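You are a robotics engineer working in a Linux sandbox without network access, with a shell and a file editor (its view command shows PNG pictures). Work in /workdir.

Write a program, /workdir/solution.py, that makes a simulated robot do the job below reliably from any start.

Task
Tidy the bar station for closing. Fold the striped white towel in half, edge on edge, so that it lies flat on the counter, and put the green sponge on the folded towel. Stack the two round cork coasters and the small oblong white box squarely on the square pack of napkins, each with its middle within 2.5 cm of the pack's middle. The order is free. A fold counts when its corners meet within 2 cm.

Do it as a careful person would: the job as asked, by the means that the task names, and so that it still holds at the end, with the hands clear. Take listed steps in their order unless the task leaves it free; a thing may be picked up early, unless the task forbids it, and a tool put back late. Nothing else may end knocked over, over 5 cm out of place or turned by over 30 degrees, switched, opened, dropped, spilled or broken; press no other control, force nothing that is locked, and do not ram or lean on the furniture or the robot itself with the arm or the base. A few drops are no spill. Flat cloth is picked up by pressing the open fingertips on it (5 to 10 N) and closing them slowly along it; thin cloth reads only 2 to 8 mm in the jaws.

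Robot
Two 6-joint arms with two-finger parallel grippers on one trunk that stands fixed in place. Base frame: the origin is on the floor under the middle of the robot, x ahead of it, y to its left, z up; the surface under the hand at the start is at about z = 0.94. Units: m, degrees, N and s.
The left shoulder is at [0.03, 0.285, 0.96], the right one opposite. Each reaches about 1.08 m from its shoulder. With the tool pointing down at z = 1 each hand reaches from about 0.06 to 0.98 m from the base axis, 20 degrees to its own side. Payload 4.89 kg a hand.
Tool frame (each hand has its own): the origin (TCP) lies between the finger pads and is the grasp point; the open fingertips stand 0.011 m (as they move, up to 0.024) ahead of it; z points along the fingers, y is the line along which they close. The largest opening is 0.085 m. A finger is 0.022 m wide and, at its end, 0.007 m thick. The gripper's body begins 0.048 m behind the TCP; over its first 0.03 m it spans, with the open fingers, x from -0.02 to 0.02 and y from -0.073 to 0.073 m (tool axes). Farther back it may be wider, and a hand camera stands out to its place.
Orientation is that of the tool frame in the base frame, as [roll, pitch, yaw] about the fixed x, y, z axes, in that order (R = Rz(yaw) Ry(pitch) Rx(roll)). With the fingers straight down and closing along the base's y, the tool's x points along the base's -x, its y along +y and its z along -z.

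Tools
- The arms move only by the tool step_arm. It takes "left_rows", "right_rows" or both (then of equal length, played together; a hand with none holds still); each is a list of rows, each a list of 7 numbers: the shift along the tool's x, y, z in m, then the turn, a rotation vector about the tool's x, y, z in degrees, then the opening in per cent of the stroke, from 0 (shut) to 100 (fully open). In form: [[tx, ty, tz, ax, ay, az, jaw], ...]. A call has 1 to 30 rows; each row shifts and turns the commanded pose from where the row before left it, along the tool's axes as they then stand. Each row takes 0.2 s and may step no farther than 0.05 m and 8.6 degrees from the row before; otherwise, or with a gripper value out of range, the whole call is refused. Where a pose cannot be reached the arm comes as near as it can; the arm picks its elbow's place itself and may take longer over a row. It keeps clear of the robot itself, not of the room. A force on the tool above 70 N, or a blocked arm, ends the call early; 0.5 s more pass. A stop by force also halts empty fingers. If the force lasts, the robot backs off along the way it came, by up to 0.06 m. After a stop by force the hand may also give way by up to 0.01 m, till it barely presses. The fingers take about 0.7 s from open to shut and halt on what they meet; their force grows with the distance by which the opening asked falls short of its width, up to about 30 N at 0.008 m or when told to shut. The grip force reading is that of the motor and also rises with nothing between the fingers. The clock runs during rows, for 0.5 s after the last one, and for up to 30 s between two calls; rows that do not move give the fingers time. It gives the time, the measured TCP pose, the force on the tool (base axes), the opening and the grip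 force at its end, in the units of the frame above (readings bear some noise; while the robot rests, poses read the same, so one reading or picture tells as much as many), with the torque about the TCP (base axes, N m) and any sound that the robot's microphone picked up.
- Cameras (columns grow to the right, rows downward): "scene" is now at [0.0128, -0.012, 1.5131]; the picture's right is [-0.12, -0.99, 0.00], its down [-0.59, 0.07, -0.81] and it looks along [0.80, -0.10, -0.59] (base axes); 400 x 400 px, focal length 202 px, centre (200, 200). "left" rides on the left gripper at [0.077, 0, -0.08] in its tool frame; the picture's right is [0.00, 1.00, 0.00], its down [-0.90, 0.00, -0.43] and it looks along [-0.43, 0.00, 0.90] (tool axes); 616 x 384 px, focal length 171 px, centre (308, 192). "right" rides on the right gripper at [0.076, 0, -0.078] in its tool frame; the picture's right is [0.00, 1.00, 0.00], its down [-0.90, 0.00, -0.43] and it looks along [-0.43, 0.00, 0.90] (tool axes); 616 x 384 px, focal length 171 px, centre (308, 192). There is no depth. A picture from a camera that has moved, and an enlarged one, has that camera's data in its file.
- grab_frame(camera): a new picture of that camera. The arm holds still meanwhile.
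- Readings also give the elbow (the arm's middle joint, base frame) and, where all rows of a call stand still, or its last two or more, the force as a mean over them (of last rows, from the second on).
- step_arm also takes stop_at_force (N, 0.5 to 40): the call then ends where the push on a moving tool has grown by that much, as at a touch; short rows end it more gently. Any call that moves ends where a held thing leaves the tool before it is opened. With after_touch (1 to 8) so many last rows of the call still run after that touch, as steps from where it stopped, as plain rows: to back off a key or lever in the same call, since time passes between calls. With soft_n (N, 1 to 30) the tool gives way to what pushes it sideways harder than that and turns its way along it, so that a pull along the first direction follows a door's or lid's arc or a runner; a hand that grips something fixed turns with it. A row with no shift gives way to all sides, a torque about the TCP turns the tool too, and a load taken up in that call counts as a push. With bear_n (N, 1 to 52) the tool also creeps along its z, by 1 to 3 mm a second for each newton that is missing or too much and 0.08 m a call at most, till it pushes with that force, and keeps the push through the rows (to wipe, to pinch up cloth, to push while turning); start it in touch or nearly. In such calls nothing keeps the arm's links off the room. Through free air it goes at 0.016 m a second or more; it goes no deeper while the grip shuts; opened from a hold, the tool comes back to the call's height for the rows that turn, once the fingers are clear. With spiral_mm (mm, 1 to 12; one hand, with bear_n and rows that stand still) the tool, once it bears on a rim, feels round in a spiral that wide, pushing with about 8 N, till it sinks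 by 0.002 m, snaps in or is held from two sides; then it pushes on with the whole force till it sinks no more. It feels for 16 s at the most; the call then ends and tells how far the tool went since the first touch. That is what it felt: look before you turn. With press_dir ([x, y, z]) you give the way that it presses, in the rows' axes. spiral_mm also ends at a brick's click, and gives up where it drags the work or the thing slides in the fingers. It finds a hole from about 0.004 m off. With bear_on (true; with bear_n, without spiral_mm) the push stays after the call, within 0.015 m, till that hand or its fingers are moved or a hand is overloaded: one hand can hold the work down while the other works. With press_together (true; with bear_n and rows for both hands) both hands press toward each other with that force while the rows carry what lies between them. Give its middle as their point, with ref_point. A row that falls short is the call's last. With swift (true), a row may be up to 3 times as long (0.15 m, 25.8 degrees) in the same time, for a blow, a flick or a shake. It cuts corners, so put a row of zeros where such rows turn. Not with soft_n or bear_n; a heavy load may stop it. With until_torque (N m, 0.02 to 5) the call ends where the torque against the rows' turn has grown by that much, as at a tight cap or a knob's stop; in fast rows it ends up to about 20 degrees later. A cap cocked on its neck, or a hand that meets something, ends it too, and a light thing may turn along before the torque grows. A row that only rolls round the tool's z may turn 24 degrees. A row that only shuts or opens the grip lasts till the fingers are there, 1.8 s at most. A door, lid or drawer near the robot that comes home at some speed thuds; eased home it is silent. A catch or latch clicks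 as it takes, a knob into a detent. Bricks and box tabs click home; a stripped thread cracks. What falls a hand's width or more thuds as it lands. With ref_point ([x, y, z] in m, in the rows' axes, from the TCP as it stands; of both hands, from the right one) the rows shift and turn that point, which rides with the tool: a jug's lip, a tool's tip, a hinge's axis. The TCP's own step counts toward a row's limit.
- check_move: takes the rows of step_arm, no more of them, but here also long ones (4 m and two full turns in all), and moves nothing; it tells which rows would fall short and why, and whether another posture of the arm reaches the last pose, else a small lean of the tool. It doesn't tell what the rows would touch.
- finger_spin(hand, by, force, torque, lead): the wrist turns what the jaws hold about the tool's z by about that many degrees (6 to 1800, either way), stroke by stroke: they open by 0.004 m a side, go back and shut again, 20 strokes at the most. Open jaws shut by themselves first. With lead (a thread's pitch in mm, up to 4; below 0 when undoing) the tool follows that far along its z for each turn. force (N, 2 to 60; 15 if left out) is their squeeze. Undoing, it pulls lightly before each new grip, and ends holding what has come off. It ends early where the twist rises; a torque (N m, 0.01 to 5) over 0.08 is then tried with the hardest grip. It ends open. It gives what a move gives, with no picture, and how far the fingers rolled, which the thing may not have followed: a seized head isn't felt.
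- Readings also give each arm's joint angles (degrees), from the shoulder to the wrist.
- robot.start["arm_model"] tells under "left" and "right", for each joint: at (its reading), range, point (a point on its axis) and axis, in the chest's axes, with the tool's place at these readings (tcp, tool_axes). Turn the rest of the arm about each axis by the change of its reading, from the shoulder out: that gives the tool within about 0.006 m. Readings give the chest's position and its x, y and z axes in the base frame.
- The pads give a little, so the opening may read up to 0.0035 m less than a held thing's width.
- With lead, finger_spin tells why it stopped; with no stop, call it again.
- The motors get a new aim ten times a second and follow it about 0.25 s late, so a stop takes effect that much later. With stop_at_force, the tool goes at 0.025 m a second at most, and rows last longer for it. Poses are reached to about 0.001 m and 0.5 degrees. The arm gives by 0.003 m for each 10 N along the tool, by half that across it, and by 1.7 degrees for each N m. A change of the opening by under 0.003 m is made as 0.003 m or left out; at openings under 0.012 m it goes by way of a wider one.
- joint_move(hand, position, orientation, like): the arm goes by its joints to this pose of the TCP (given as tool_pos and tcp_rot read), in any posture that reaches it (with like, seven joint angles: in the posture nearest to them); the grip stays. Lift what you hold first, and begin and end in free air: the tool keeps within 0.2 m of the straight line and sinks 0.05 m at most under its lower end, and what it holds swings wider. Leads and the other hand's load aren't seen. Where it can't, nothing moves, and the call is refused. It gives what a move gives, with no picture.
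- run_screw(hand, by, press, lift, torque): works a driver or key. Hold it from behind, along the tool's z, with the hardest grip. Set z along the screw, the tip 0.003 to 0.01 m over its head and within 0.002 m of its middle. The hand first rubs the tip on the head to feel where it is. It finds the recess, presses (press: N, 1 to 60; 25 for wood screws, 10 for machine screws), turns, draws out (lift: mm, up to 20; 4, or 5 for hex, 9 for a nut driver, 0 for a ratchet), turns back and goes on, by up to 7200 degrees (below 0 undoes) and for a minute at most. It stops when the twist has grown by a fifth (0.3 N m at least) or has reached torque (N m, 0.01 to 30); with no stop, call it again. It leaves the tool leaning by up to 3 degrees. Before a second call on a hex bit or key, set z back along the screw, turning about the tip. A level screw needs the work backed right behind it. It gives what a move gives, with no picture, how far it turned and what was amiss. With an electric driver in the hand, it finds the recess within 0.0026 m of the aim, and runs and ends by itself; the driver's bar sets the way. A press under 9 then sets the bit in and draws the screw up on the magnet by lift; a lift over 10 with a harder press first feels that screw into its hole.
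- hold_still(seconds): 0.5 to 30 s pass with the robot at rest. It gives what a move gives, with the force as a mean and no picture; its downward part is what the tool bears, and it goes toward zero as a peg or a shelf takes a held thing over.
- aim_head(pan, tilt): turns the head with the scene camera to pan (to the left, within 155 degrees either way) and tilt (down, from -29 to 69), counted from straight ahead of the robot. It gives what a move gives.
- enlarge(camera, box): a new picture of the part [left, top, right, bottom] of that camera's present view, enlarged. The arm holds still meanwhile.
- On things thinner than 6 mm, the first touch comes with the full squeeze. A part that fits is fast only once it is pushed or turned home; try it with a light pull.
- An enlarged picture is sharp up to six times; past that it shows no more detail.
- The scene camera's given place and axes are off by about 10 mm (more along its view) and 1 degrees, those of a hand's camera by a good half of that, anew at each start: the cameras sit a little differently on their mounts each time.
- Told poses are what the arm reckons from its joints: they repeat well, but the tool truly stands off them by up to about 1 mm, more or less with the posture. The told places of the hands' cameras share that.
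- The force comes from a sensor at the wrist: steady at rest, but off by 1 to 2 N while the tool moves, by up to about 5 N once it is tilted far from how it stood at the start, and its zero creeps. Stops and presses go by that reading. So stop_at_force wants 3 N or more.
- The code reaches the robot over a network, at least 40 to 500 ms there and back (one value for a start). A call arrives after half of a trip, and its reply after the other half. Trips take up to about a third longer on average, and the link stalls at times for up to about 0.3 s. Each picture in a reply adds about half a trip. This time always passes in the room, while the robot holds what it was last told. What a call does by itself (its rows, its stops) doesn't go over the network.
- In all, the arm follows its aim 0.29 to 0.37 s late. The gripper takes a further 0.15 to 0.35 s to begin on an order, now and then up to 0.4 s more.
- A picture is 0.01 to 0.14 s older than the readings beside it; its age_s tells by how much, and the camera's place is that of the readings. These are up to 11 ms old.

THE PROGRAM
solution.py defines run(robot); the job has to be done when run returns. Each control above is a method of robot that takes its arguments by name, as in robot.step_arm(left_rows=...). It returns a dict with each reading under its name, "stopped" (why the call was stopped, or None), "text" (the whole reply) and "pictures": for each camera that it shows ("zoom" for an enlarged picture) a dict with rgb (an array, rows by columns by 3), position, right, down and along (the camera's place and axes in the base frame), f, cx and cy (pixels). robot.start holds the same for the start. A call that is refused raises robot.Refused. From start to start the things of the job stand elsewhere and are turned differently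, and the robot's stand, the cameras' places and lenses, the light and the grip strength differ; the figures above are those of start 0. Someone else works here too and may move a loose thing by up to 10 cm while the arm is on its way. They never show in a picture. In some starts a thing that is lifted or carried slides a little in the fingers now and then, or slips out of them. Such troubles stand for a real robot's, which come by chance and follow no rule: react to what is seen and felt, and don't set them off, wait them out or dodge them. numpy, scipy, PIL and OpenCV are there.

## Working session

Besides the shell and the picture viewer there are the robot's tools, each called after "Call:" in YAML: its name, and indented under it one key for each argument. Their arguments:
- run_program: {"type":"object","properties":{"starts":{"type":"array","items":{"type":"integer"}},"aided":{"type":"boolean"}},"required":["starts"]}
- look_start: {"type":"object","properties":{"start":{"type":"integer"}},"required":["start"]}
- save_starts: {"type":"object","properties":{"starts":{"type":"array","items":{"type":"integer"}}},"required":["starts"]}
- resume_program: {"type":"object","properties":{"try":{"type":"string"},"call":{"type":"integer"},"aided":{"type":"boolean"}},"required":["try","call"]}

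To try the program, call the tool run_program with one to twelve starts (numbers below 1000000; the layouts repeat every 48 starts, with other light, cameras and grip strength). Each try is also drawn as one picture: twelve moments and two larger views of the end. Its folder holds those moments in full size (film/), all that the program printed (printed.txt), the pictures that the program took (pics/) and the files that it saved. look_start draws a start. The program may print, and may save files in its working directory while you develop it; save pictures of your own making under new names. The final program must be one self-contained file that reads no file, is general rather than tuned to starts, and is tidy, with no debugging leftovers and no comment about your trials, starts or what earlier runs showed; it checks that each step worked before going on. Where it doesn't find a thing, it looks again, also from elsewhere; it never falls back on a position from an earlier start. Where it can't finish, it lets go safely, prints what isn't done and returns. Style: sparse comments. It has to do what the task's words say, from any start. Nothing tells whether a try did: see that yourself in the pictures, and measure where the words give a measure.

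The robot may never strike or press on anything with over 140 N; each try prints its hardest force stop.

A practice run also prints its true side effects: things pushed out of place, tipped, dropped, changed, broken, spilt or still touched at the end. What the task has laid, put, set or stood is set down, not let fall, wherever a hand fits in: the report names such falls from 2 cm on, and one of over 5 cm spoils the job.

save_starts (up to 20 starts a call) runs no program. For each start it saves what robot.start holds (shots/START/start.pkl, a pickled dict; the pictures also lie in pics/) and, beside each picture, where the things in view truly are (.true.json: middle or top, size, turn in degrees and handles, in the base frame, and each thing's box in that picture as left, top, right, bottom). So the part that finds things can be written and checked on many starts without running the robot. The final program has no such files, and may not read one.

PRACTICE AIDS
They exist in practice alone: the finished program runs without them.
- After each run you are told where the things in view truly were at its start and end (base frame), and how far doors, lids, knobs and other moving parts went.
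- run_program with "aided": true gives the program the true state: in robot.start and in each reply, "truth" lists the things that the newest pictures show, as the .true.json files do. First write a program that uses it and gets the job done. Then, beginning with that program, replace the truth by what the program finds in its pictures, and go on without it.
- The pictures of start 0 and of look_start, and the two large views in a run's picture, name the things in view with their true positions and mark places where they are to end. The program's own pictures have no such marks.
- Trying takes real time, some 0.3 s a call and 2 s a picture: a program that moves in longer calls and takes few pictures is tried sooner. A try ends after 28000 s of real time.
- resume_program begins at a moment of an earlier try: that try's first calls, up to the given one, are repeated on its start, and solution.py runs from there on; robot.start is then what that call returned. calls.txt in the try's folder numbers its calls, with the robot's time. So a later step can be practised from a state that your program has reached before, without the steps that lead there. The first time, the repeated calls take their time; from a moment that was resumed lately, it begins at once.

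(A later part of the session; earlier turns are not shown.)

View /tmp/m346.png

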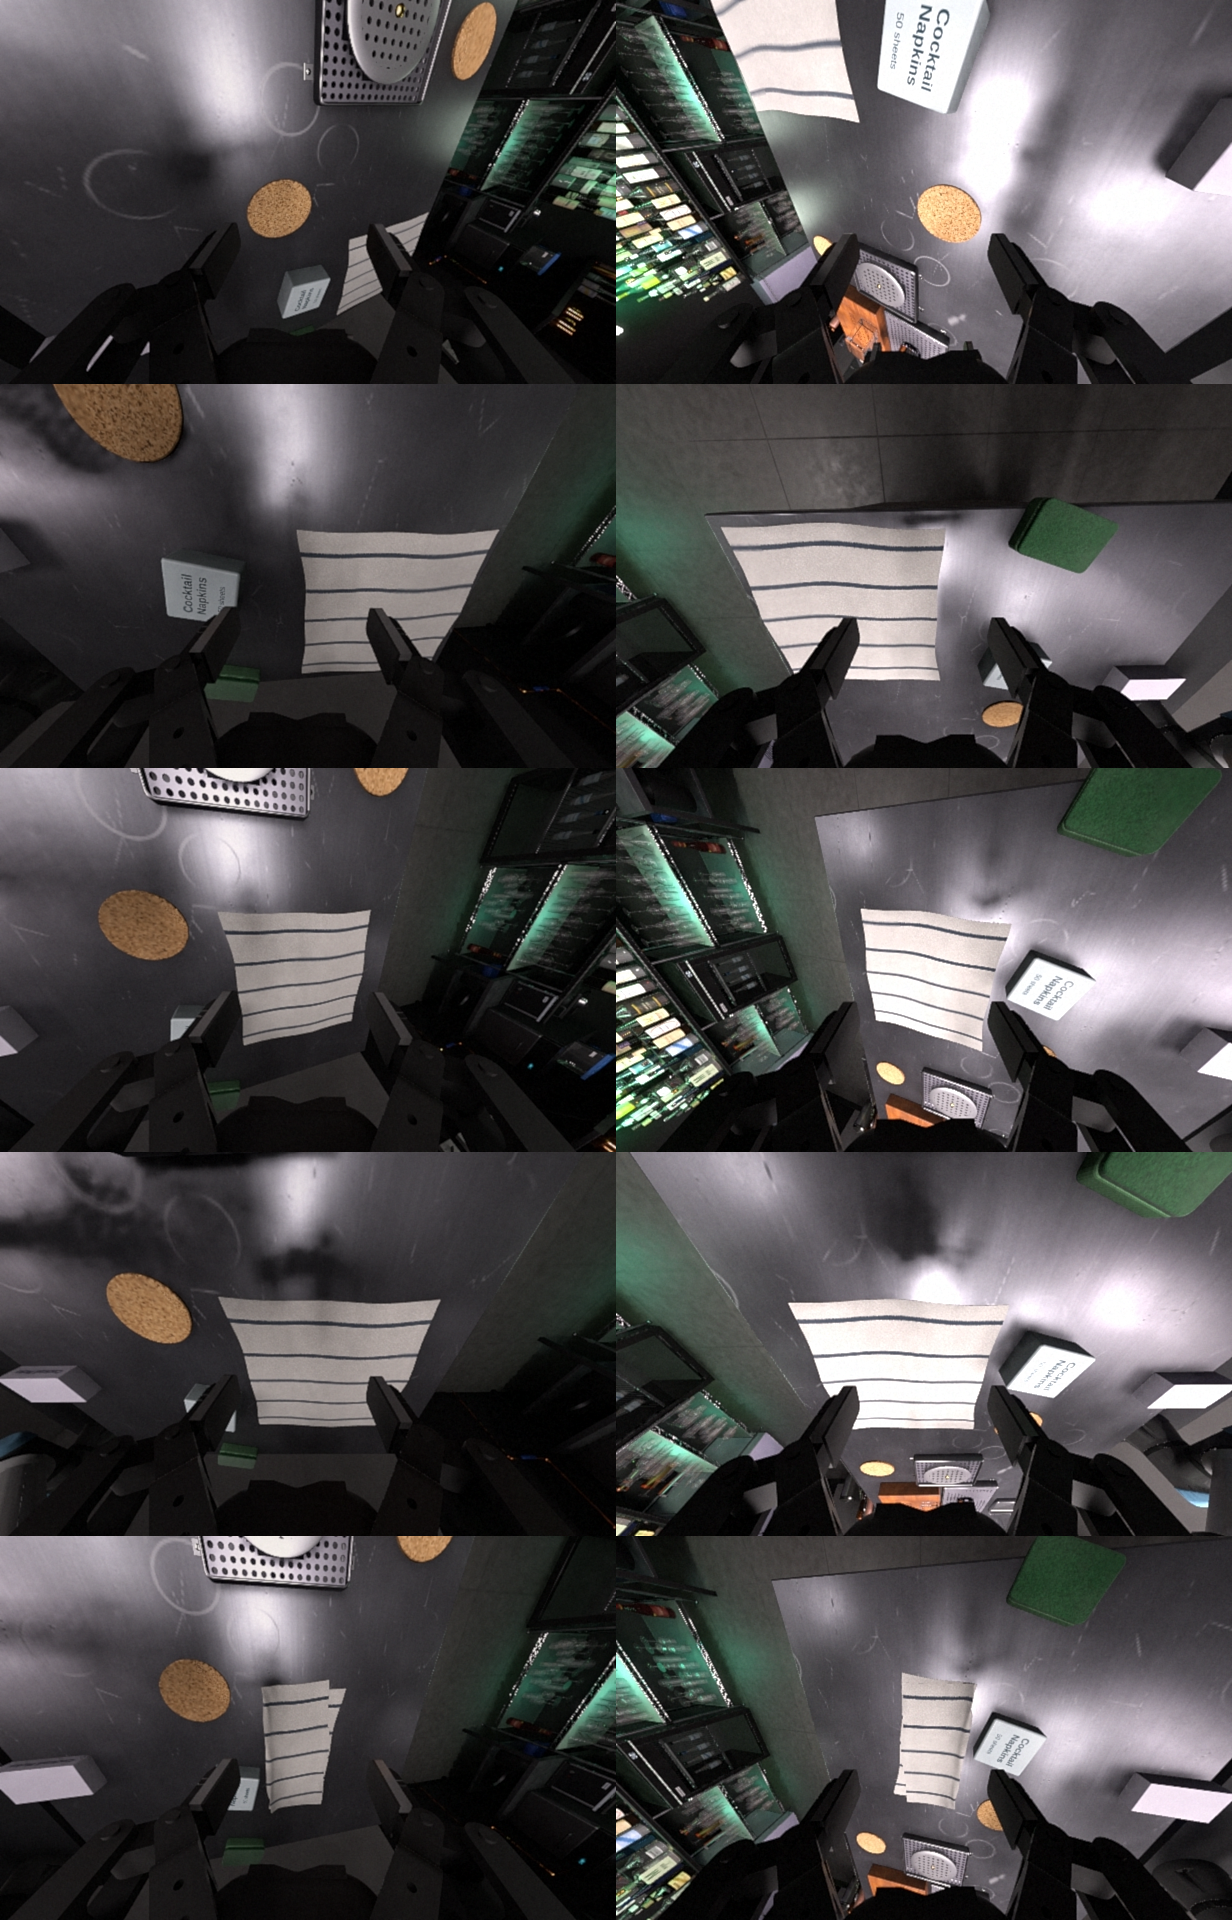

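```bash
cd /workdir/dev; cat p1_core.py; cat p4_rig.py; ls; cat build.sh dbg.py x_base.py x16.py
```

```text
"""Close the bar station: fold the towel, put the sponge on it, stack coasters and box on the napkins."""
import heapq
import itertools
from contextlib import suppress
from dataclasses import dataclass, replace

import cv2
import numpy as np
from scipy import ndimage, optimize
from scipy.spatial.transform import Rotation

HANDS = ("left", "right")
SIDE = {"left": 1, "right": -1}
OTHER = {"left": "right", "right": "left"}
UP = np.array([0.0, 0.0, 1.0])
COUNTER = 0.94
STROKE = 0.085
SIZE = {"coaster": (0.1, 0.1, 0.006), "pack": (0.085, 0.085, 0.04), "box": (0.1, 0.06, 0.03), "sponge": (0.09, 0.06, 0.031)}


class Trouble(Exception):
    """A step did not go as planned."""


# ---------------------------------------------------------------- geometry

def norm(v):
    return float(np.sqrt(np.dot(v, v)))


def unit(v):
    return np.asarray(v, float) / max(norm(v), 1e-9)


def heading(deg):
    return np.array([np.cos(np.radians(deg)), np.sin(np.radians(deg))])


def bearing(v):
    return float(np.degrees(np.arctan2(v[1], v[0])))


def wrap(deg, period=360):
    return (deg + period / 2) % period - period / 2


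def at(xy, z=0.0):
    return np.array([xy[0], xy[1], z], float)


def spin(deg):
    c, s = heading(deg)
    return np.array([[c, -s], [s, c]])


def rotation(vector_deg):
    return cv2.Rodrigues(np.radians(np.asarray(vector_deg, float)))[0]


def rotation_vector(R):
    return Rotation.from_matrix(R).as_rotvec(degrees=True)


def attitude(yaw, lean=(0.0, 0.0)):
    """Fingers down with the camera behind the bearing `yaw`, then the tips leant along the vector `lean`."""
    c, s = heading(yaw)
    return rotation([lean[1], -lean[0], 0]) @ np.array([[-c, -s, 0], [-s, c, 0], [0, 0, -1]])


def yaw_and_lean(R):
    lean = unit(R[:2, 2]) * np.degrees(np.arccos(np.clip(-R[2, 2], -1, 1)))
    return bearing(rotation([-lean[1], lean[0], 0]) @ -R[:, 0]), lean


def tip_length(jaw):
    return float(np.interp(jaw, [0, 25, 50, 75, 100], [0.0237, 0.0242, 0.0221, 0.0182, 0.011]))


def cuboid(xs, ys, zs):
    return np.array(list(itertools.product(xs, ys, zs)))


def finger_edges(jaw, depths=(0,)):
    """Points on the fingers' edges in the tool frame, at these depths behind the tips."""
    half, tip = STROKE * jaw / 200, tip_length(jaw)
    return np.array([(x, side * y, tip - d) for d in depths for x in (-0.011, 0.011) for side in (-1, 1)
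                     for y in (half, half + 0.005 + 0.1 * d)])


def gripper_parts(jaw):
    """Convex parts of the gripper in its tool frame, each given by its corners."""
    half, tip = STROKE * jaw / 200, tip_length(jaw)
    parts = [cuboid((-0.03, 0.03), (-0.04, 0.04), (-0.056, -0.075))]
    for s in (-1, 1):
        knuckle = cuboid((-0.016, 0.016), (s * half, s * (half + 0.025)), (tip - 0.045,))
        parts.append(np.vstack([cuboid((-0.011, 0.011), (s * half, s * (half + 0.007)), (tip,)), knuckle]))
        parts.append(np.vstack([knuckle, cuboid((-0.02, 0.02), (s * 0.01, s * (0.063 + half / 4)), (-0.06, -0.078))]))
    return parts


@dataclass
class Pose:
    p: np.ndarray
    R: np.ndarray
    jaw: float = 100.0

    def shifted(self, shift):
        return replace(self, p=self.p + shift)

    def back(self, distance):
        return self.shifted(-distance * self.R[:, 2])

    def place(self, local):
        return self.p + local @ self.R.T

    @property
    def lowest(self):
        return self.place(finger_edges(self.jaw))[:, 2].min()


@dataclass
class Thing:
    kind: str
    xy: np.ndarray
    yaw: float = 0.0
    foot: float = COUNTER
    size: tuple = None

    def __post_init__(self):
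        self.size = self.size or SIZE[self.kind]
        self.top = self.foot + self.size[2]
        self.half = np.array(self.size[:2]) / 2
        self.radius = self.half[0] if self.kind == "coaster" else norm(self.half)

    def outside(self, points):
        """Distance of points from the footprint, below zero within it."""
        local = (np.asarray(points)[..., :2] - self.xy) @ spin(self.yaw)
        if self.kind == "coaster":
            return np.linalg.norm(local, axis=-1) - self.radius
        over = np.abs(local) - self.half
        return np.linalg.norm(np.maximum(over, 0), axis=-1) + np.minimum(over.max(axis=-1), 0)

    def outline(self, count=12):
        """Points along the edge and their outward normals."""
        if self.kind == "coaster":
            normals = heading(np.arange(4 * count) * 90 / count).T
            return self.xy + normals * self.radius, normals
        normals = np.repeat([(1.0, 0), (0, 1), (-1, 0), (0, -1)], count, axis=0)
        points = self.half * (normals + np.abs(normals[:, ::-1]) * np.tile(np.linspace(-0.85, 0.85, count), 4)[:, None])
        return self.xy + points @ spin(self.yaw).T, normals @ spin(self.yaw).T


def carried(hold, thing, goal):
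    """The poses that the hands of a hold take when they have brought the thing to the goal."""
    turn = rotation(UP * (goal.yaw - thing.yaw))
    return {hand: Pose(at(goal.xy, goal.foot) + turn @ (pose.p - at(thing.xy, thing.foot)), turn @ pose.R, pose.jaw)
            for hand, pose in hold.items()}


def borne(hold, thing, now):
    """Where the thing is when the hands that took it in `hold` stand as in `now`."""
    turn = bearing(sum(now[hand].R @ hold[hand].R[0] for hand in hold))
    before, after = (np.mean([pose.p for pose in poses.values()], axis=0) for poses in (hold, now))
    place = after + rotation(UP * turn) @ (at(thing.xy, thing.foot) - before)
    return replace(thing, xy=place[:2], yaw=thing.yaw + turn, foot=place[2])


def shifted(hold, shift):
    return {hand: pose.shifted(shift) for hand, pose in hold.items()}


def backed(hold, distance):
    """The hold drawn back along its mean tool axis."""
    return shifted(hold, -distance * unit(sum(pose.R[:, 2] for pose in hold.values())))


def with_jaw(hold, jaw):
    return {hand: replace(pose, jaw=jaw) for hand, pose in hold.items()}


def above(hold):
    """From here the open hands see the place of the hold and go down to it."""
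    return with_jaw(shifted(backed(hold, 0.05), 0.075 * UP), 100)


def alike(a, b):
    return a.keys() == b.keys() and all(norm(a[h].p - b[h].p) < 0.03 and norm(rotation_vector(a[h].R.T @ b[h].R)) < 13 for h in a)


class Arm:
    """Closed-form model of one arm with its elbow up."""

    def __init__(self, start, hand):
        model = start["arm_model"][hand]
        points, axes = np.array(model["point"]), np.array(model["axis"])
        self.side = SIDE[hand]
        self.base = points[0] + start["chest position"]
        self.upper, self.fore = (norm(np.cross(points[b] - points[a], axes[1])) for a, b in ((1, 3), (3, 4)))
        self.offset = abs((points[6] - points[0]) @ axes[1])
        self.neck = abs((points[6] - points[5]) @ axes[5])
        self.tool = abs((model["tcp"] - points[5]) @ axes[6])

    def solve(self, pose):
        """Reach to spare, angle of the last joint, and the chain of links from the gripper to the elbow."""
        R = pose.R
        wrist = pose.p - self.tool * R[:, 2]
        d = wrist - self.base
        azimuth = np.arctan2(d[1], d[0]) + self.side * np.arcsin(min(1, self.offset / norm(d[:2])))
        out = np.array([np.cos(azimuth), np.sin(azimuth), 0])
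        neck = unit(out * -R[2, 2] + UP * (R[:, 2] @ out))
        second = wrist - self.neck * neck
        first = second + self.side * self.offset * np.array([-out[1], out[0], 0])
        u, v = (first - self.base) @ out, first[2] - self.base[2]
        span = np.hypot(u, v)
        rise = np.arctan2(v, u) + np.arccos(min(1, (self.upper ** 2 + span ** 2 - self.fore ** 2) / (2 * self.upper * span)))
        elbow = self.base + self.upper * (np.cos(rise) * out + np.sin(rise) * UP)
        roll = np.degrees(np.arctan2(-R[:, 1] @ neck, -R[:, 0] @ neck))
        return self.upper + self.fore - span, roll, (pose.p - 0.09 * R[:, 2], wrist, second, first, elbow)

    def spheres(self, pose):
        """Centres and radii of balls that cover the camera and the arm from the gripper's body to the elbow."""
        chain = self.solve(pose)[2]
        centres = [a + (b - a) * k / n for a, b, n in zip(chain, chain[1:], (5, 2, 3, 8)) for k in range(n)]
        return np.array([pose.place(np.array([0.075, 0, -0.09]))] + centres), np.repeat([0.028, 0.042, 0.05, 0.055], [1, 5, 2, 11])

    def outward(self, xy):
        return unit(np.asarray(xy)[:2] - self.base[:2])


# ---------------------------------------------------------------- motion

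AIRY = COUNTER + 0.135


class Rig:
    """The robot, moved by poses in the base frame. A hold is a dict of poses by hand."""

    def __init__(self, robot):
        self.robot, self.state = robot, robot.start
        self.arms = {hand: Arm(robot.start, hand) for hand in HANDS}
        self.cameras = {hand: Camera() for hand in HANDS}
        self.jaw = dict.fromkeys(HANDS, 100.0)

    def pose(self, hand):
        R = Rotation.from_euler("xyz", self.state[hand + "_tcp_rot"], degrees=True).as_matrix()
        return Pose(np.array(self.state[hand + "_tool_pos"]), R, self.jaw[hand])

    def now(self, hands=HANDS):
        return {hand: self.pose(hand) for hand in hands}

    def width(self, hand):
        return self.state[hand + "_grip_width"]

    def clamp_force(self):
        """The mean push on the two tools toward their cameras' side."""
        return np.mean([self.pose(hand).R[:, 0] @ self.state[hand + "_force"] for hand in HANDS])

    def within(self, hold):
        """The hold, drawn toward the robot as far as the reach demands."""
        for hand in list(hold) * 4:
            lack = 0.004 - self.arms[hand].solve(hold[hand])[0]
            if lack > 0:
                hold = shifted(hold, -at(lack * self.arms[hand].outward(hold[hand].p)))
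        return hold

    def between(self, hand, a, b):
        """A function for the poses from a to b, and the angle turned; the last joint never passes its stop."""
        (yaw, lean), (yaw_b, lean_b) = yaw_and_lean(a.R), yaw_and_lean(b.R)
        roll = self.arms[hand].solve(b)[1] - self.arms[hand].solve(a)[1]
        turn = roll + wrap(yaw_b - yaw - roll)

        def pose(t):
            return Pose(a.p + t * (b.p - a.p), attitude(yaw + t * turn, lean + t * (lean_b - lean)), a.jaw + t * (b.jaw - a.jaw))

        return pose, abs(turn) + norm(lean_b - lean)

    def path(self, *holds, step=0.036, least=1):
        path, last = [], self.now(holds[0])
        for hold in holds:
            legs = {hand: self.between(hand, last[hand], hold[hand]) for hand in hold}
            count = int(np.ceil(max(least, *(max(norm(hold[h].p - last[h].p) / step, legs[h][1] / 8) for h in hold))))
            path += [{hand: legs[hand][0](k / count) for hand in hold} for k in range(1, count + 1)]
            last = hold
        return path

    def play(self, path, **options):
        """Run through the holds, one a row; gives why the robot stopped early, or None."""
        rows = {}
        for hand in path[0]:
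            poses = [self.pose(hand)] + [hold[hand] for hold in path]
            rows[hand] = np.array([[*(a.R.T @ (b.p - a.p)), *rotation_vector(a.R.T @ b.R), np.clip(b.jaw, 0, 100)]
                                   for a, b in zip(poses, poses[1:])]).tolist()
        for k in range(0, len(path), 30):
            try:
                self.state = self.robot.step_arm(**{hand + "_rows": rows[hand][k:k + 30] for hand in rows}, **options)
            except self.robot.Refused as refusal:
                raise Trouble(f"a move was refused: {refusal}")
            self.jaw.update({hand: rows[hand][k:k + 30][-1][6] for hand in rows})
            if self.state["stopped"]:
                return self.state["stopped"]
        return None

    def miss(self, hold):
        return max(norm(self.pose(hand).p - pose.p) for hand, pose in hold.items())

    def follow(self, path, **options):
        path = [self.within(hold) for hold in path]
        stopped = self.play(path + path[-1:], **options)
        if stopped or self.miss(path[-1]) > 0.012:
            raise Trouble(f"a move fell short: {stopped or 'the pose was not reached'}")

    def move(self, *holds, step=0.036, least=1, **options):
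        self.follow(self.path(*holds, step=step, least=least), **options)

    def feel(self, hold, force=4):
        """Go slowly until something is touched; gives the distance left."""
        self.play(self.path(hold, step=0.004), stop_at_force=force)
        return self.miss(hold)

    def touch_down(self, hold, depth):
        """Lower one hand after the other till it touches; gives the greatest height left above the hold."""
        for hand, pose in hold.items():
            self.feel({hand: pose.shifted(-depth * UP)})
        return max(self.pose(hand).p[2] - pose.p[2] for hand, pose in hold.items())

    def grip(self, hands, jaw, rows=4):
        self.play([with_jaw(self.now(hands), jaw)] * rows)

    def travel(self, hold):
        """Go through free air, above all that stands on the counter; a hand that is not named parks."""
        idle = {hand: self.parked(hand) for hand in HANDS if hand not in hold}
        idle = {hand: pose for hand, pose in idle.items() if self.miss({hand: pose}) > 0.02}
        hold = {hand: self.within({hand: pose})[hand] for hand, pose in {**hold, **idle}.items()}
        stages = [hold]
        if self.miss(hold) > 0.05 or any(self.between(h, self.pose(h), hold[h])[1] > 15 for h in hold):
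            stages[:0] = [{hand: pose.shifted(UP * max(0, AIRY - pose.lowest)) for hand, pose in end.items()}
                          for end in (self.now(hold), hold)]
        path = [{hand: self.within({hand: pose})[hand] for hand, pose in stage.items()} for stage in self.path(*stages)]
        if idle and len(idle) < len(hold) and min(map(self.apart, path)) < 0.03:
            self.travel({**self.now(), **idle})
            return self.travel({hand: pose for hand, pose in hold.items() if hand not in idle})
        self.follow(path)

    def apart(self, hold):
        (a, ra), (b, rb) = (self.arms[hand].spheres(hold[hand]) for hand in HANDS)
        return (np.linalg.norm(a[:, None] - b, axis=-1) - ra[:, None] - rb).min()

    def parked(self, hand):
        return Pose(np.array([0.36, SIDE[hand] * 0.4, 1.2]), attitude(0))

    def view(self, hand, picture):
        """The picture with the hand and the other arm masked out."""
        view = View(picture, self.cameras[hand])
        for part in gripper_parts(min(100, 100 * self.width(hand) / STROKE)):
            view.hide_hull(self.pose(hand).place(part))
        view.hide_balls(*self.arms[OTHER[hand]].spheres(self.pose(OTHER[hand])))
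        return view

    def look(self, hands=HANDS):
        return [self.view(hand, self.robot.grab_frame(camera=hand)["pictures"][hand]) for hand in hands]
a.txt
ana10.py
ana11.py
ana9.py
base.py
build.sh
cal0.pkl
cal10.pkl
cal16.pkl
cal23.pkl
cal25.pkl
cal3.pkl
cal30.pkl
cal33.pkl
cal36.pkl
cal46.pkl
cal5.pkl
cal8.pkl
dbg.py
e1.py
e2.py
e3.py
e4.py
e5.py
e6.py
ed.py
flat.py
flat2.py
foldstat.py
holds.pkl
inj.py
inj2.py
kin.py
latstat.py
lib.py
mont.py
old
others.py
others2.py
p1_core.py
p1_old.txt
p2_old.txt
p2_vision.py
p3_plan.py
p4_rig.py
p5_job.py
rep.py
stack.pkl
stop1.py
t1.py
t10.py
t11.py
t12.py
t13.py
t14.py
t15.py
t16.py
t17.py
t18.py
t19.py
t2.py
t20.py
t21.py
t22.py
t23.py
t24.py
t25.py
t26.py
t27.py
t28.py
t29.py
t3.py
t30.py
t31.py
t32.py
t33.py
t34.py
t35.py
t36.py
t37.py
t38.py
t39.py
t4.py
t5.py
t6.py
t7.py
t8.py
t9.py
towelcases.pkl
truth.py
tw_a.pkl
tw_b.pkl
wb.pkl
x1.py
x10.py
x11.py
x12.py
x13.py
x14.py
x15.py
x16.py
x17.py
x18.py
x2.py
x3.py
x4.py
x5.py
x6.py
x7.py
x8.py
x9.py
x_base.py
#!/bin/bash
cd /workdir/dev; cat p1_core.py p2_vision.py p3_plan.py p4_rig.py p5_job.py "$@" > ../solution.py; python3 -m py_compile ../solution.py && wc -l ../solution.py


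# ======== debug harness
import pickle, time
np.set_printoptions(precision=4, suppress=True, linewidth=200)
_LOG = open("log.txt", "w"); _PICS = []; _REV = []; _TRUTH = {}; _SEEN = {}
_TN = {'coaster': 'coaster', 'napkin pack': 'pack', 'cocktail pick box': 'box', 'sponge': 'sponge', 'bar towel': 'towel'}
def L(*a):
    print(*a, file=_LOG, flush=True)
def _fmt(v):
    return np.array2string(np.asarray(v, float), precision=3, separator=',', suppress_small=True).replace(' ', '')
class _Bot:
    def __init__(s, r): s.r = r; s.start = r.start; s.Refused = r.Refused; s.n = 0; s.st = r.start
    def __getattr__(s, name):
        def call(**k):
            t = time.time(); o = getattr(s.r, name)(**k); s.n += 1
            if 'left_tool_pos' in o: s.st = o
            if name == 'grab_frame':
                for x in o.get('truth') or []:
                    if x['name'] in _TN:
                        c = np.array(x['centre']); seen = _SEEN.setdefault(x['name'], [])
                        if seen and min(norm(c - q) for q in seen[-4:]) > 0.008: L(f"  ** #{s.n} {x['name']} now at {x['centre']} tilt {x.get('tilt')}")
                        if not seen or min(norm(c - q) for q in seen[-4:]) > 0.008: seen.append(c)
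                    if x['name'] in _TN: _TRUTH.setdefault((s.n, _TN[x['name']]), []).append(x)
                _PICS.append(dict(n=s.n, hand=k['camera'], pic={a: b for a, b in o['pictures'][k['camera']].items() if a != 'rgb'}, state={a: b for a, b in s.st.items() if a not in ('pictures', 'text', 'arm_model', 'truth')}))
            elif name == 'step_arm':
                hs = [h for h in HANDS if h + '_rows' in k]
                L(f"  #{s.n} t={o['time']:.0f} {time.time()-t:.0f}s n={len(k[hs[0]+'_rows'])}", *[f"{a}={b}" for a, b in k.items() if 'rows' not in a],
                  *[f"{h[0]}{_fmt(o[h+'_tool_pos'])} F{_fmt(o[h+'_force'])} w{o[h+'_grip_width']*1000:.1f} g{o[h+'_grasp_force']:.0f}" for h in hs], ('STOP ' + o['stopped'][:90]) if o['stopped'] else '')
            return o
        return call
def _last(kind):
    ks = [k for k in _TRUTH if k[1] == kind]
    return _TRUTH[max(ks)] if ks else []
def _wrap(cls, name, after=None):
    f = getattr(cls, name)
    def g(self, *a, **k):
        L(name, *[x for x in a if isinstance(x, str)])
        try: r = f(self, *a, **k)
        except Trouble as t:
            L('  TROUBLE in', name, t); raise
        if after: after(self, r, *a)
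        return r
    setattr(cls, name, g)
def _spot(self, r, name, *a):
    t = self.things[name]; T = _last(t.kind)
    e = min(T, key=lambda x: norm(np.array(x['centre'][:2]) - t.xy)) if T else None
    L(f"  -> {r} {_fmt(t.xy)} yaw {t.yaw:.0f} foot {t.foot:.3f}", f"true {e['centre']} tilt {e.get('tilt')} err {norm(np.array(e['centre'][:2]) - t.xy)*1000:.1f}" if e else '')
def _towel(self, r, *a):
    T = _last('towel')
    L('  -> corners', _fmt(self.corners).replace('\n', ''), _fmt(self.things['towel'].size[:2]), *([T[0]['own_corners'], T[0]['top_z']] if T else []))
for _n in ('survey', 'fold', 'drag', 'pinch', 'lay', 'bring', 'push', 'take', 'ferry', 'set_down', 'release', 'find', 'let_go', 'lay_sponge', 'pile', 'smooth', 'review'):
    if hasattr(Job, _n): _wrap(Job, _n)
_wrap(Job, 'carry', lambda self, r, name, *a: _PICS[-1].update(after={k: dict(t.__dict__) for k, t in self.things.items()}, name=name, stack=list(self.stack)))
_wrap(Job, 'holding', lambda self, r: L('  ->', r, f"{self.rig.clamp_force() - self.load.rest:.1f}", [np.round(np.hstack(yaw_and_lean(p.R))) for p in self.load.hold.values()][0]))
_wrap(Job, 'stack_has_moved', lambda self, r, *a: (L('  ->', r), _PICS[-1].update(load=self.held().__dict__, top=self.things[self.stack[-1]].__dict__))); _wrap(Job, 'spot', _spot); _wrap(Job, 'see_towel', _towel)
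_review = Job.review
def _rv(self): _REV.append(1); _review(self)
Job.review = _rv
_refine = refine
def refine(views, thing, reach, *a):
    r = _refine(views, thing, reach, *a)
    if len(views) < 5 or _REV: L(f"     refine {thing.kind} {_fmt(r[0].xy)} r{reach} {r[1]:.2f} n{len(r[2])}")
    return r
_run = run
def run(robot):
    try: _run(_Bot(robot))
    except Exception as e:
        import traceback; L(traceback.format_exc()); print('CRASH', repr(e))
    finally: pickle.dump(_PICS, open('pics.pkl', 'wb'))
_ws = wall_support
def wall_support(*a):
    r = _ws(*a); L(f'     walls {r:.2f}'); return r

# ======== experiment helpers
import pickle, time
np.set_printoptions(precision=3, suppress=True, linewidth=200)
class Wrap:
    def __init__(s, r):
        s.r = r; s.Refused = r.Refused
        s.start = dict(pickle.load(open('/workdir/shots/0/start.pkl', 'rb')), **r.start)
    def __getattr__(s, n): return getattr(s.r, n)
def mkrig(robot):
    rig = Rig(Wrap(robot))
    for h in HANDS: rig.jaw[h] = min(100, 100 * rig.width(h) / STROKE) if rig.width(h) > 0.01 else 0
    return rig
def tr(rig, name, cam='left'):
    o = rig.robot.grab_frame(camera=cam)
    return [t for t in o['truth'] if t['name'] == name]
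def tw(rig, tag, cam='left'):
    t = tr(rig, 'bar towel', cam) or tr(rig, 'bar towel', 'scene')
    K = np.array(t[0]['own_corners'])
    d = np.linalg.norm(K[:, None] - K, axis=-1) + np.eye(4)
    print(tag, f"t={rig.state['time']:.0f}", K.tolist(), t[0]['top_z'], 'gap', np.round(np.sort(d.min(axis=1))[[0, 3]] * 100, 1), [round(rig.width(h) * 1000, 1) for h in HANDS])
    return K
def st(rig, tag, hands=HANDS):
    o = rig.state
    print(tag, f"t={o['time']:.1f}", *[f"{h[0]}{np.array(o[h+'_tool_pos'])} F{np.array(o[h+'_force'])} w{o[h+'_grip_width']*1000:.1f}" for h in hands], (o['stopped'] or '')[:80])
import json
def which(robot):
    mine = np.array([t['centre'] for t in robot.start['truth'] if t['name'] in ('coaster', 'napkin pack')])
    def d(s):
        T = np.array([t['centre'] for c in ('scene', 'left', 'right') for t in json.load(open(f'/workdir/shots/{s}/pics/000_{c}.true.json'))['things'] if t['name'] in ('coaster', 'napkin pack')])
        return np.linalg.norm(mine[:, None] - T, axis=-1).min(axis=1).sum()
    return min(range(48), key=d)
def true_job(robot):
    job = Job(robot); T = robot.start['truth']; names = iter(('first coaster', 'second coaster')); seen = set()
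    for t in T:
        k = {'coaster': 'coaster', 'napkin pack': 'pack', 'cocktail pick box': 'box', 'sponge': 'sponge'}.get(t['name'])
        if k and tuple(t['centre']) not in seen:
            seen.add(tuple(t['centre']))
            if k == 'sponge':
                c = np.array(t['corners'])[:, :2]; yaw = bearing(max(c[1] - c[0], c[2] - c[1], key=norm))
            else: yaw = t['yaw'] + (90 if k == 'box' else 0)
            job.things[next(names) if k == 'coaster' else k] = Thing(k, np.array(t['centre'][:2]), yaw)
        if t['name'] == 'bar towel':
            job.corners = np.array(t['own_corners'])[:, :2]
            centre, size, yaw = cv2.minAreaRect(job.corners.astype(np.float32))
            job.things['towel'] = Thing('towel', np.array(centre), yaw, size=(*size, 0.006))
    job.scene = Scene(job.rig.arms, job.things, np.pad(np.zeros(np.subtract(AREA.xy.shape[:2], 2), bool), 1, constant_values=True))
    return job
def gaps(K, K0, across, tag=''):
    """far layer minus near layer, along across and along the line, at the left and right ends (cm)"""
    line = spin(90) @ across; c = K0.mean(0); out = []
    for s in (1, -1):
        i = [k for k in range(4) if (K0[k] - c) @ line * s > 0]; near, far = sorted(i, key=lambda k: K0[k] @ across)
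        d = K[far] - K[near]; out.append(f"long {d[:2] @ across * 100:+.1f} lat {d[:2] @ line * 100:+.1f} z {d[2] * 100:+.1f} = {norm(d) * 100:.1f}")
    print(tag, 'L:', out[0], '| R:', out[1])
def true_towel(rig):
    t = (tr(rig, 'bar towel', 'left') or tr(rig, 'bar towel', 'scene'))[0]
    return np.array(t['own_corners']), t

YAW = (0,) * 5; APART = (0.004, 0.004, 0.004, 0.003, 0.002)
def run(robot):
    rig = mkrig(robot)
    for h in HANDS: rig.jaw[h] = 0
    start = rig.now(); tips = {h: p.place(TIP) for h, p in start.items()}
    across = unit(sum(yaw_and_lean(p.R)[1] for p in start.values())); line = spin(90) @ across
    lean = np.mean([norm(yaw_and_lean(p.R)[1]) for p in start.values()])
    def rep(tag):
        K = np.array([t for t in rig.state['truth'] if t['name'] == 'bar towel'][0]['own_corners']); out = []
        for h in HANDS:
            tip = rig.pose(h).place(TIP)
            i = sorted(range(4), key=lambda k: -SIDE[h] * K[k][:2] @ line)[:2]
            out.append(h[0] + ' ' + ' '.join(f"c{k}({(K[k]-tip)[:2] @ across*100:+.1f},{-SIDE[h]*(K[k]-tip)[:2] @ line*100:+.1f},{(K[k][2]-COUNTER)*100:.1f})" for k in sorted(i)) + f" d{norm(K[i[0]]-K[i[1]])*100:.1f} w{rig.width(h)*1000:.1f}")
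        print(tag, ' '.join(out), (rig.state['stopped'] or '')[:30])
    way = [{h: standing(attitude(bearing(across) - SIDE[h] * (90 + yaw), lean * across), 0, TIP, tips[h][:2] - draw * across + SIDE[h] * apart * line, COUNTER + height) for h in HANDS}
           for (draw, height), yaw, apart in zip([l[:2] for l in LAY[1:]], YAW, APART)]
    rig.look(['left']); rig.grip(HANDS, 0, 1); rep('start')
    rig.move(way[0], step=0.015); rep('top')
    rig.move(*way[1:], step=0.015); rep('down')
    rig.grip(HANDS, 30); rig.move(backed(rig.now(), 0.045), step=0.015)
    job = Job.__new__(Job); job.rig = rig; job.pat(shifted(way[-1], -0.007 * UP))
    rig.move(shifted(rig.now(), 0.12 * UP)); rig.look(); rig.grip(HANDS, 0, 1); rep('end')
```

```bash
cd /workdir/dev; cat p2_vision.py
```

```text
# ---------------------------------------------------------------- vision

class Grid:
    """A raster over the counter whose first index runs along x."""

    def __init__(self, low, high, step):
        self.low, self.step = np.array(low, float), step
        self.xy = np.stack(np.meshgrid(*(np.arange(a, b, step) for a, b in zip(low, high)), indexing="ij"), axis=-1)

    def index(self, points):
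        return (np.asarray(points)[..., :2] - self.low) / self.step

    def read(self, raster, points):
        i = np.rint(self.index(points)).astype(int)
        return raster[np.clip(i[..., 0], 0, raster.shape[0] - 1), np.clip(i[..., 1], 0, raster.shape[1] - 1)]


AREA = Grid((0.27, -0.66), (1.26, 0.66), 0.003)


class Camera:
    """What is learnt about a hand camera: its mounting error and its colour cast."""

    def __init__(self):
        self.error, self.tint = np.zeros(6), np.ones(3, np.float32)

    def balance(self, views):
        """Take the commonest colour of the counter as neutral; it is sought from the cool side, away from the towel's."""
        rgb = np.vstack([image[valid] for image, valid in (view.flat(AREA, COUNTER) for view in views)])
        grey = rgb.mean(axis=1)
        lit = (grey > np.median(grey)) & (rgb.max(axis=1) < 240)
        colours = rgb[lit] / grey[lit, None]
        tint = np.median(colours[colours[:, 2] >= np.quantile(colours[:, 2], 0.4)], axis=0)
        for _ in range(8):
            tint = np.average(colours, axis=0, weights=np.exp(-(((colours - tint) / 0.03) ** 2).sum(axis=1)))
        self.tint = self.tint * tint.astype(np.float32)


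class View:
    """One picture of a hand camera."""

    def __init__(self, picture, camera):
        self.camera, self.rgb = camera, picture["rgb"].astype(np.float32)
        self.told = np.array(picture["position"]), np.array([picture[k] for k in ("right", "down", "along")])
        self.focal, self.centre = picture["f"], np.array([picture["cx"], picture["cy"]]) - 0.5
        self.clear = np.pad(np.ones(np.subtract(self.rgb.shape[:2], 4), np.uint8), 2)

    def pose(self, error=None):
        error = self.camera.error if error is None else error
        return self.told[0] + error[:3] @ self.told[1], rotation(error[3:]) @ self.told[1]

    def project(self, points):
        position, axes = self.pose()
        local = (points - position) @ axes.T
        return self.centre + self.focal * local[..., :2] / np.maximum(local[..., 2:], 1e-3), local[..., 2]

    def on_plane(self, pixel, z, error=None):
        position, axes = self.pose(error)
        ray = np.append((pixel - self.centre) / self.focal, 1) @ axes
        return (position + ray * (z - position[2]) / ray[2])[:2]

    def blur(self, points):
        """How much of the counter one pixel covers there."""
        position, axes = self.pose()
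        d = points - position
        depth = np.maximum(d @ axes[2], 1e-3)
        return np.sqrt(depth ** 3 / np.abs(d[..., 2])) / self.focal + 4e-4 * (np.linalg.norm(d, axis=-1) / d[..., 2]) ** 2

    def hide_hull(self, corners):
        pixels = np.clip(self.project(corners)[0], -3000, 3000).astype(np.int32)
        hull = cv2.convexHull(pixels)
        cv2.fillConvexPoly(self.clear, hull, 0)
        cv2.polylines(self.clear, [hull], True, 0, 9 if self.camera.error.any() else 17)

    def hide_thing(self, thing):
        self.hide_hull(np.array([at(xy, z) for xy in thing.outline()[0] for z in (thing.foot, thing.top)]))

    def hide_balls(self, centres, radii):
        position, axes = self.pose()
        height, width = self.clear.shape
        pixels = np.dstack(np.meshgrid(np.arange(1.5, width, 4), np.arange(1.5, height, 4)))
        rays = np.dstack([(pixels - self.centre) / self.focal, np.ones(pixels.shape[:2])]) @ axes
        rays /= np.linalg.norm(rays, axis=-1, keepdims=True)
        tangent = np.sqrt(np.maximum(((centres - position) ** 2).sum(axis=1) - (radii + 0.012) ** 2, 0))
        free = (rays @ (centres - position).T <= tangent).all(axis=-1)
        self.clear &= cv2.resize(free.astype(np.uint8), (width, height), interpolation=cv2.INTER_NEAREST)

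    def flat(self, grid, z):
        """The picture as seen from above on the plane z, and where it is valid."""
        points = np.dstack([grid.xy, np.full(grid.xy.shape[:2], z)])
        pixels, depth = self.project(points)
        pixels = np.clip(pixels, -10, 3000).astype(np.float32)
        d = self.pose()[0] - points
        valid = (cv2.remap(self.clear, pixels, None, cv2.INTER_NEAREST) > 0) & (depth > 0.02)
        valid &= d[..., 2] > 0.4 * np.linalg.norm(d, axis=-1)
        return cv2.remap(self.rgb, pixels, None, cv2.INTER_LINEAR, borderMode=cv2.BORDER_REPLICATE) / self.camera.tint, valid


def likeness(kind, rgb):
    """How much each pixel's colour is that of the kind of thing, from 0 to about 1."""
    r, g, b = np.moveaxis(rgb, -1, 0)
    total = r + g + b + 30
    if kind == "coaster":
        return np.clip((r - b) / total / 0.14, 0, 1) * np.clip((g / (r + 1) - 0.58) / 0.1, 0, 1) * np.clip(total / 250, 0, 1)
    if kind == "sponge":
        return np.clip((g - np.maximum(r, b)) / total / 0.11, 0, 1)
    return np.minimum(np.minimum(r, g), b) / 200


def warmth(rgb):
    """Near 1 on the towel's warm white, low on steel, glare, dark things and strong colours."""
    r, g, b = np.moveaxis(cv2.GaussianBlur(rgb, (0, 0), 1), -1, 0)
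    return np.clip(((r + g) / 2 - b) / (0.07 * g + 1), 0, g / 180) * (np.ptp([r, g, b], axis=0) < 0.2 * g)


def mosaic(views, z, feature, rank=0.3, grid=AREA, ceiling=256):
    """A low quantile of the feature over the views: glare moves from view to view and drops out."""
    layers = []
    for view in views:
        rgb, valid = view.flat(grid, z)
        layers.append(np.where(valid & ((rgb * view.camera.tint).max(axis=2) < ceiling), feature(rgb), np.inf))
    layers = np.sort(layers, axis=0)
    count = np.isfinite(layers).sum(axis=0)
    picked = np.take_along_axis(layers, (rank * np.maximum(count - 1, 0) + 0.5).astype(int)[None], axis=0)[0]
    return np.where(count > 0, picked, 0).astype(np.float32), count


def turns(kind):
    return {"coaster": [0], "pack": range(0, 90, 10)}.get(kind, range(0, 180, 10))


def candidates(views, kind, foot, allowed):
    """Places where a patch of the thing's shape and colour stands out, best first."""
    image, count = mosaic(views, foot + SIZE[kind][2], lambda rgb: likeness(kind, rgb))
    if kind == "sponge":
        # Its walls are green too, but only its footprint is green on both levels.
        image = np.minimum(image, mosaic(views, foot, lambda rgb: likeness(kind, rgb))[0])
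    image = cv2.GaussianBlur(image, (0, 0), 1)
    near = Grid((-0.081, -0.081), (0.082, 0.082), AREA.step).xy
    scores = []
    for yaw in turns(kind):
        outside = Thing(kind, np.zeros(2), yaw).outside(near)
        inner, ring = (outside < -0.003) & (outside > -0.016), (outside > 0.003) & (outside < 0.018)
        sectors = np.rint(np.degrees(np.arctan2(near[..., 1], near[..., 0])) / 90 - yaw / 90) % 4
        steps = [cv2.filter2D(image, -1, (inner & q) / (inner & q).sum() - (ring & q) / (ring & q).sum())
                 for q in (sectors == k for k in range(4))]
        scores.append(np.mean(steps, axis=0) + np.min(steps, axis=0))
    best, which = np.max(scores, axis=0), np.argmax(scores, axis=0)
    best[(count == 0) | ~allowed] = 0
    peaks = np.argwhere((best == ndimage.maximum_filter(best, 13)) & (best > 0.12))
    peaks = sorted(map(tuple, peaks), key=lambda i: -best[i])[:5]
    return [Thing(kind, AREA.xy[i], turns(kind)[which[i]], foot) for i in peaks]


def fit(view, thing, reach):
    """Fit the thing's outline in one view; gives the fitted thing and how well its edges show, or None."""
    white = thing.kind not in ("coaster", "sponge")
    camera = view.pose()[0]
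    margin = 1.5 * thing.radius + reach + 0.05
    grid = Grid(thing.xy - margin, thing.xy + margin, 0.001)
    rgb, valid = view.flat(grid, thing.top)
    if not grid.read(ndimage.maximum_filter(valid[::4, ::4], 25).repeat(4, 0).repeat(4, 1), thing.xy):
        return None
    image = cv2.GaussianBlur(likeness(thing.kind, rgb), (0, 0), 1.2)
    span = int(reach / grid.step)
    shifts = np.moveaxis(np.mgrid[-span:span + 1, -span:span + 1], 0, -1)[:, :, None] * grid.step
    tries = [0] if thing.kind == "coaster" else np.arange(-3, 4) * (4 if reach > 0.008 else 1.5)
    scores = []
    for turn in tries:
        points, normals = replace(thing, yaw=thing.yaw + turn).outline()
        if not white:
            facing = ((camera[:2] - points) * normals).sum(axis=1) > 0
            points[facing] += (camera[:2] - points[facing]) * (thing.top - thing.foot) / (camera[2] - thing.foot)
        inner, outer = (points + shifts + side * 0.002 * normals for side in (-1, 1))
        seen = grid.read(valid, inner) & grid.read(valid, outer)
        step = grid.read(image, inner) - grid.read(image, outer)
        edge = np.abs(step) / (np.abs(step) + 0.15) * np.where(step > 0, 1, 0.6 * white)
        if white:
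            deep = grid.read(image, points + shifts - 0.005 * normals)
            uneven = np.abs(deep - np.median(deep, axis=-1, keepdims=True))
            edge = edge - 0.7 * uneven / (uneven + 0.4)
        share = seen.mean(axis=-1)
        scores.append(np.where(share >= 0.6 + 0.1 * white, (edge * seen).mean(axis=-1) / np.maximum(share, 0.01), -1))
    scores = np.array(scores)
    k, i, j = np.unravel_index(scores.argmax(), scores.shape)
    if scores[k, i, j] < 0 or scores[k, max(i - 1, 0):i + 2, max(j - 1, 0):j + 2].min() == -1:
        return None
    weight = np.maximum(scores - 0.95 * scores[k, i, j], 1e-9)
    k_mean, i_mean, j_mean = ndimage.center_of_mass(weight)
    moved = replace(thing, xy=thing.xy + (np.array([i_mean, j_mean]) - span) * grid.step,
                    yaw=thing.yaw + np.interp(k_mean, range(len(tries)), tries))
    return moved, float(scores[k, i, j])


def refine(views, thing, reach):
    """Agree the thing's place among the views; gives it, its support and the single fits."""
    fits = [(view, *found) for view in views if (found := fit(view, thing, reach))]
    if not fits:
        return thing, 0.0, []
    xy, yaw = np.array([f[1].xy for f in fits]), np.array([f[1].yaw for f in fits])
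    score = np.array([f[2] for f in fits]) + 1e-6
    sharp = np.array([1 / (f[0].blur(at(thing.xy, thing.top)) + 0.001) for f in fits])
    weight = score ** 3 * sharp ** 2
    agree = 1 / (1 + (np.linalg.norm(xy[:, None] - xy, axis=-1) / (0.6 * reach)) ** 4)
    weight *= agree[np.argmax(agree @ weight)]
    thing = replace(thing, xy=np.average(xy, axis=0, weights=weight), yaw=np.average(yaw, weights=weight))
    return thing, float(np.average(score, weights=sharp * (0.1 + score))), fits


def wall_support(views, block):
    """How well the edges of a covered block's walls show where it is believed to stand; 0.55 if none is in view."""
    corners = block.xy + block.half * [(1, 1), (-1, 1), (-1, -1), (1, -1)] @ spin(block.yaw).T
    shifts = cuboid((-0.003, 0, 0.003), (-0.003, 0, 0.003), (0,))[:, None]
    evidence, count = np.full(len(shifts), 5.5), 10
    for view, (a, b) in itertools.product(views, zip(corners, np.roll(corners, -1, axis=0))):
        if (view.pose()[0][:2] - a) @ spin(-90) @ unit(b - a) < 0.015:
            continue
        image = np.log(cv2.GaussianBlur(view.rgb.mean(axis=2), (0, 0), 0.8) + 12)
        for start, end, n in [(at(a, block.foot), at(b, block.foot), 16)] + [(at(c, block.foot), at(c, block.top), 8) for c in (a, b)]:
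            pixels = view.project(np.linspace(start, end, n + 2)[1:-1] + shifts)[0].astype(np.float32)
            normal = np.float32(1.5 * spin(90) @ unit(pixels[0, -1] - pixels[0, 0]))
            step = np.subtract(*(cv2.remap(image, pixels + side * normal, None, cv2.INTER_LINEAR) for side in (1, -1)))
            seen = cv2.remap(view.clear, pixels, None, cv2.INTER_NEAREST)
            evidence, count = evidence + (seen * step ** 2 / (step ** 2 + 0.015)).sum(axis=1), count + seen.sum(axis=1)
    return (evidence / count).max()


def disc(radius, grid):
    return cv2.getStructuringElement(cv2.MORPH_ELLIPSE, (2 * round(radius / grid.step) + 1,) * 2)


def cloth_outline(views, others, expected=None):
    """Edge points of the brightest warm white patch of the towel's length, or None. What no view shows is taken as expected."""
    grid = Grid(AREA.low, AREA.xy[-1, -1], 0.002)
    image, count = mosaic(views, COUNTER + 0.002, warmth, 0.5, grid, 246)
    for thing in others:
        image[thing.outside(grid.xy) < 0.002] = 0
    level = max(0.5, 1.07 * cv2.blur(image, disc(0.07, grid).shape).max())
    if expected:
        image[(count == 0) & (expected.outside(grid.xy) < 0)] = level
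    mask = cv2.morphologyEx((image > 0.57 * level).astype(np.uint8), cv2.MORPH_OPEN, disc(0.0015, grid))
    mask = cv2.morphologyEx(mask, cv2.MORPH_CLOSE, disc(0.008, grid))
    mask = ndimage.binary_fill_holes(mask).astype(np.uint8)
    core = cv2.morphologyEx(mask, cv2.MORPH_OPEN, disc(0.04, grid))
    patches, number = ndimage.label(mask & cv2.dilate(core, disc(0.022, grid)))
    for patch in sorted((patches == k + 1 for k in range(number)), key=lambda patch: -image[patch].mean()):
        outline = grid.xy[patch & ~ndimage.binary_erosion(patch)]
        if 0.24 < max(cv2.minAreaRect(outline.astype(np.float32))[1]) < 0.4:
            return outline
    return None


def quadrangle(points):
    """The four corners of an outline, in order round it."""
    turn = spin(cv2.minAreaRect(points.astype(np.float32))[2])
    corners = []
    for signs in ((1, 1), (-1, 1), (-1, -1), (1, -1)):
        local = points @ turn * signs
        near = local[np.linalg.norm(local - local[local.sum(axis=1).argmax()], axis=1) < 0.025]
        corners.append(turn @ (np.quantile(near, 0.75, axis=0) * signs))
    return np.array(corners)


def clutter_map(views, things):
    """Where something other than the job's things stands: dense edges or strong colour in most views."""
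    def busy(rgb):
        grey = rgb.mean(axis=2) + 25
        edges = cv2.morphologyEx(np.log(grey), cv2.MORPH_GRADIENT, np.ones((3, 3)))
        return edges + np.maximum(np.ptp(rgb, axis=2) / grey - 0.15, 0)

    free = np.min([thing.outside(AREA.xy) for thing in things], axis=0) > 0.01
    mask = (mosaic(views, COUNTER + 0.015, busy, 0.2)[0] > 0.19) & free
    mask = ndimage.binary_fill_holes(cv2.morphologyEx(mask.astype(np.uint8), cv2.MORPH_CLOSE, disc(0.009, AREA))) & free
    core = cv2.morphologyEx(mask.astype(np.uint8), cv2.MORPH_OPEN, disc(0.027, AREA))
    return mask & (cv2.dilate(core, disc(0.009, AREA)) > 0)


def calibrate(marks, cameras):
    """Set the cameras' mounting errors so that all views agree on the marks, each a thing with its fits."""
    sights = [(k, view, view.project(at(found.xy, found.top))[0], found.top, score ** 2 / view.blur(at(found.xy, found.top)))
              for k, (_, fits) in enumerate(marks) for view, found, score in fits if score > 0.3]
    spread = np.tile([0.004, 0.004, 0.004, 0.5, 0.5, 0.5], 2)

    def misfit(x):
        errors, places = dict(zip(cameras, (x[:12] * spread).reshape(2, 6))), x[12:].reshape(-1, 2) / 100
        return np.concatenate([x[:12]] + [3 * weight * (view.on_plane(pixel, z, errors[view.camera]) - places[k])
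                                          for k, view, pixel, z, weight in sights])

    x = np.concatenate([np.concatenate([c.error for c in cameras]) / spread] + [thing.xy * 100 for thing, _ in marks])
    x = optimize.least_squares(misfit, x, loss="soft_l1", max_nfev=25).x
    for camera, error in zip(cameras, (x[:12] * spread).reshape(2, 6)):
        camera.error = error
```

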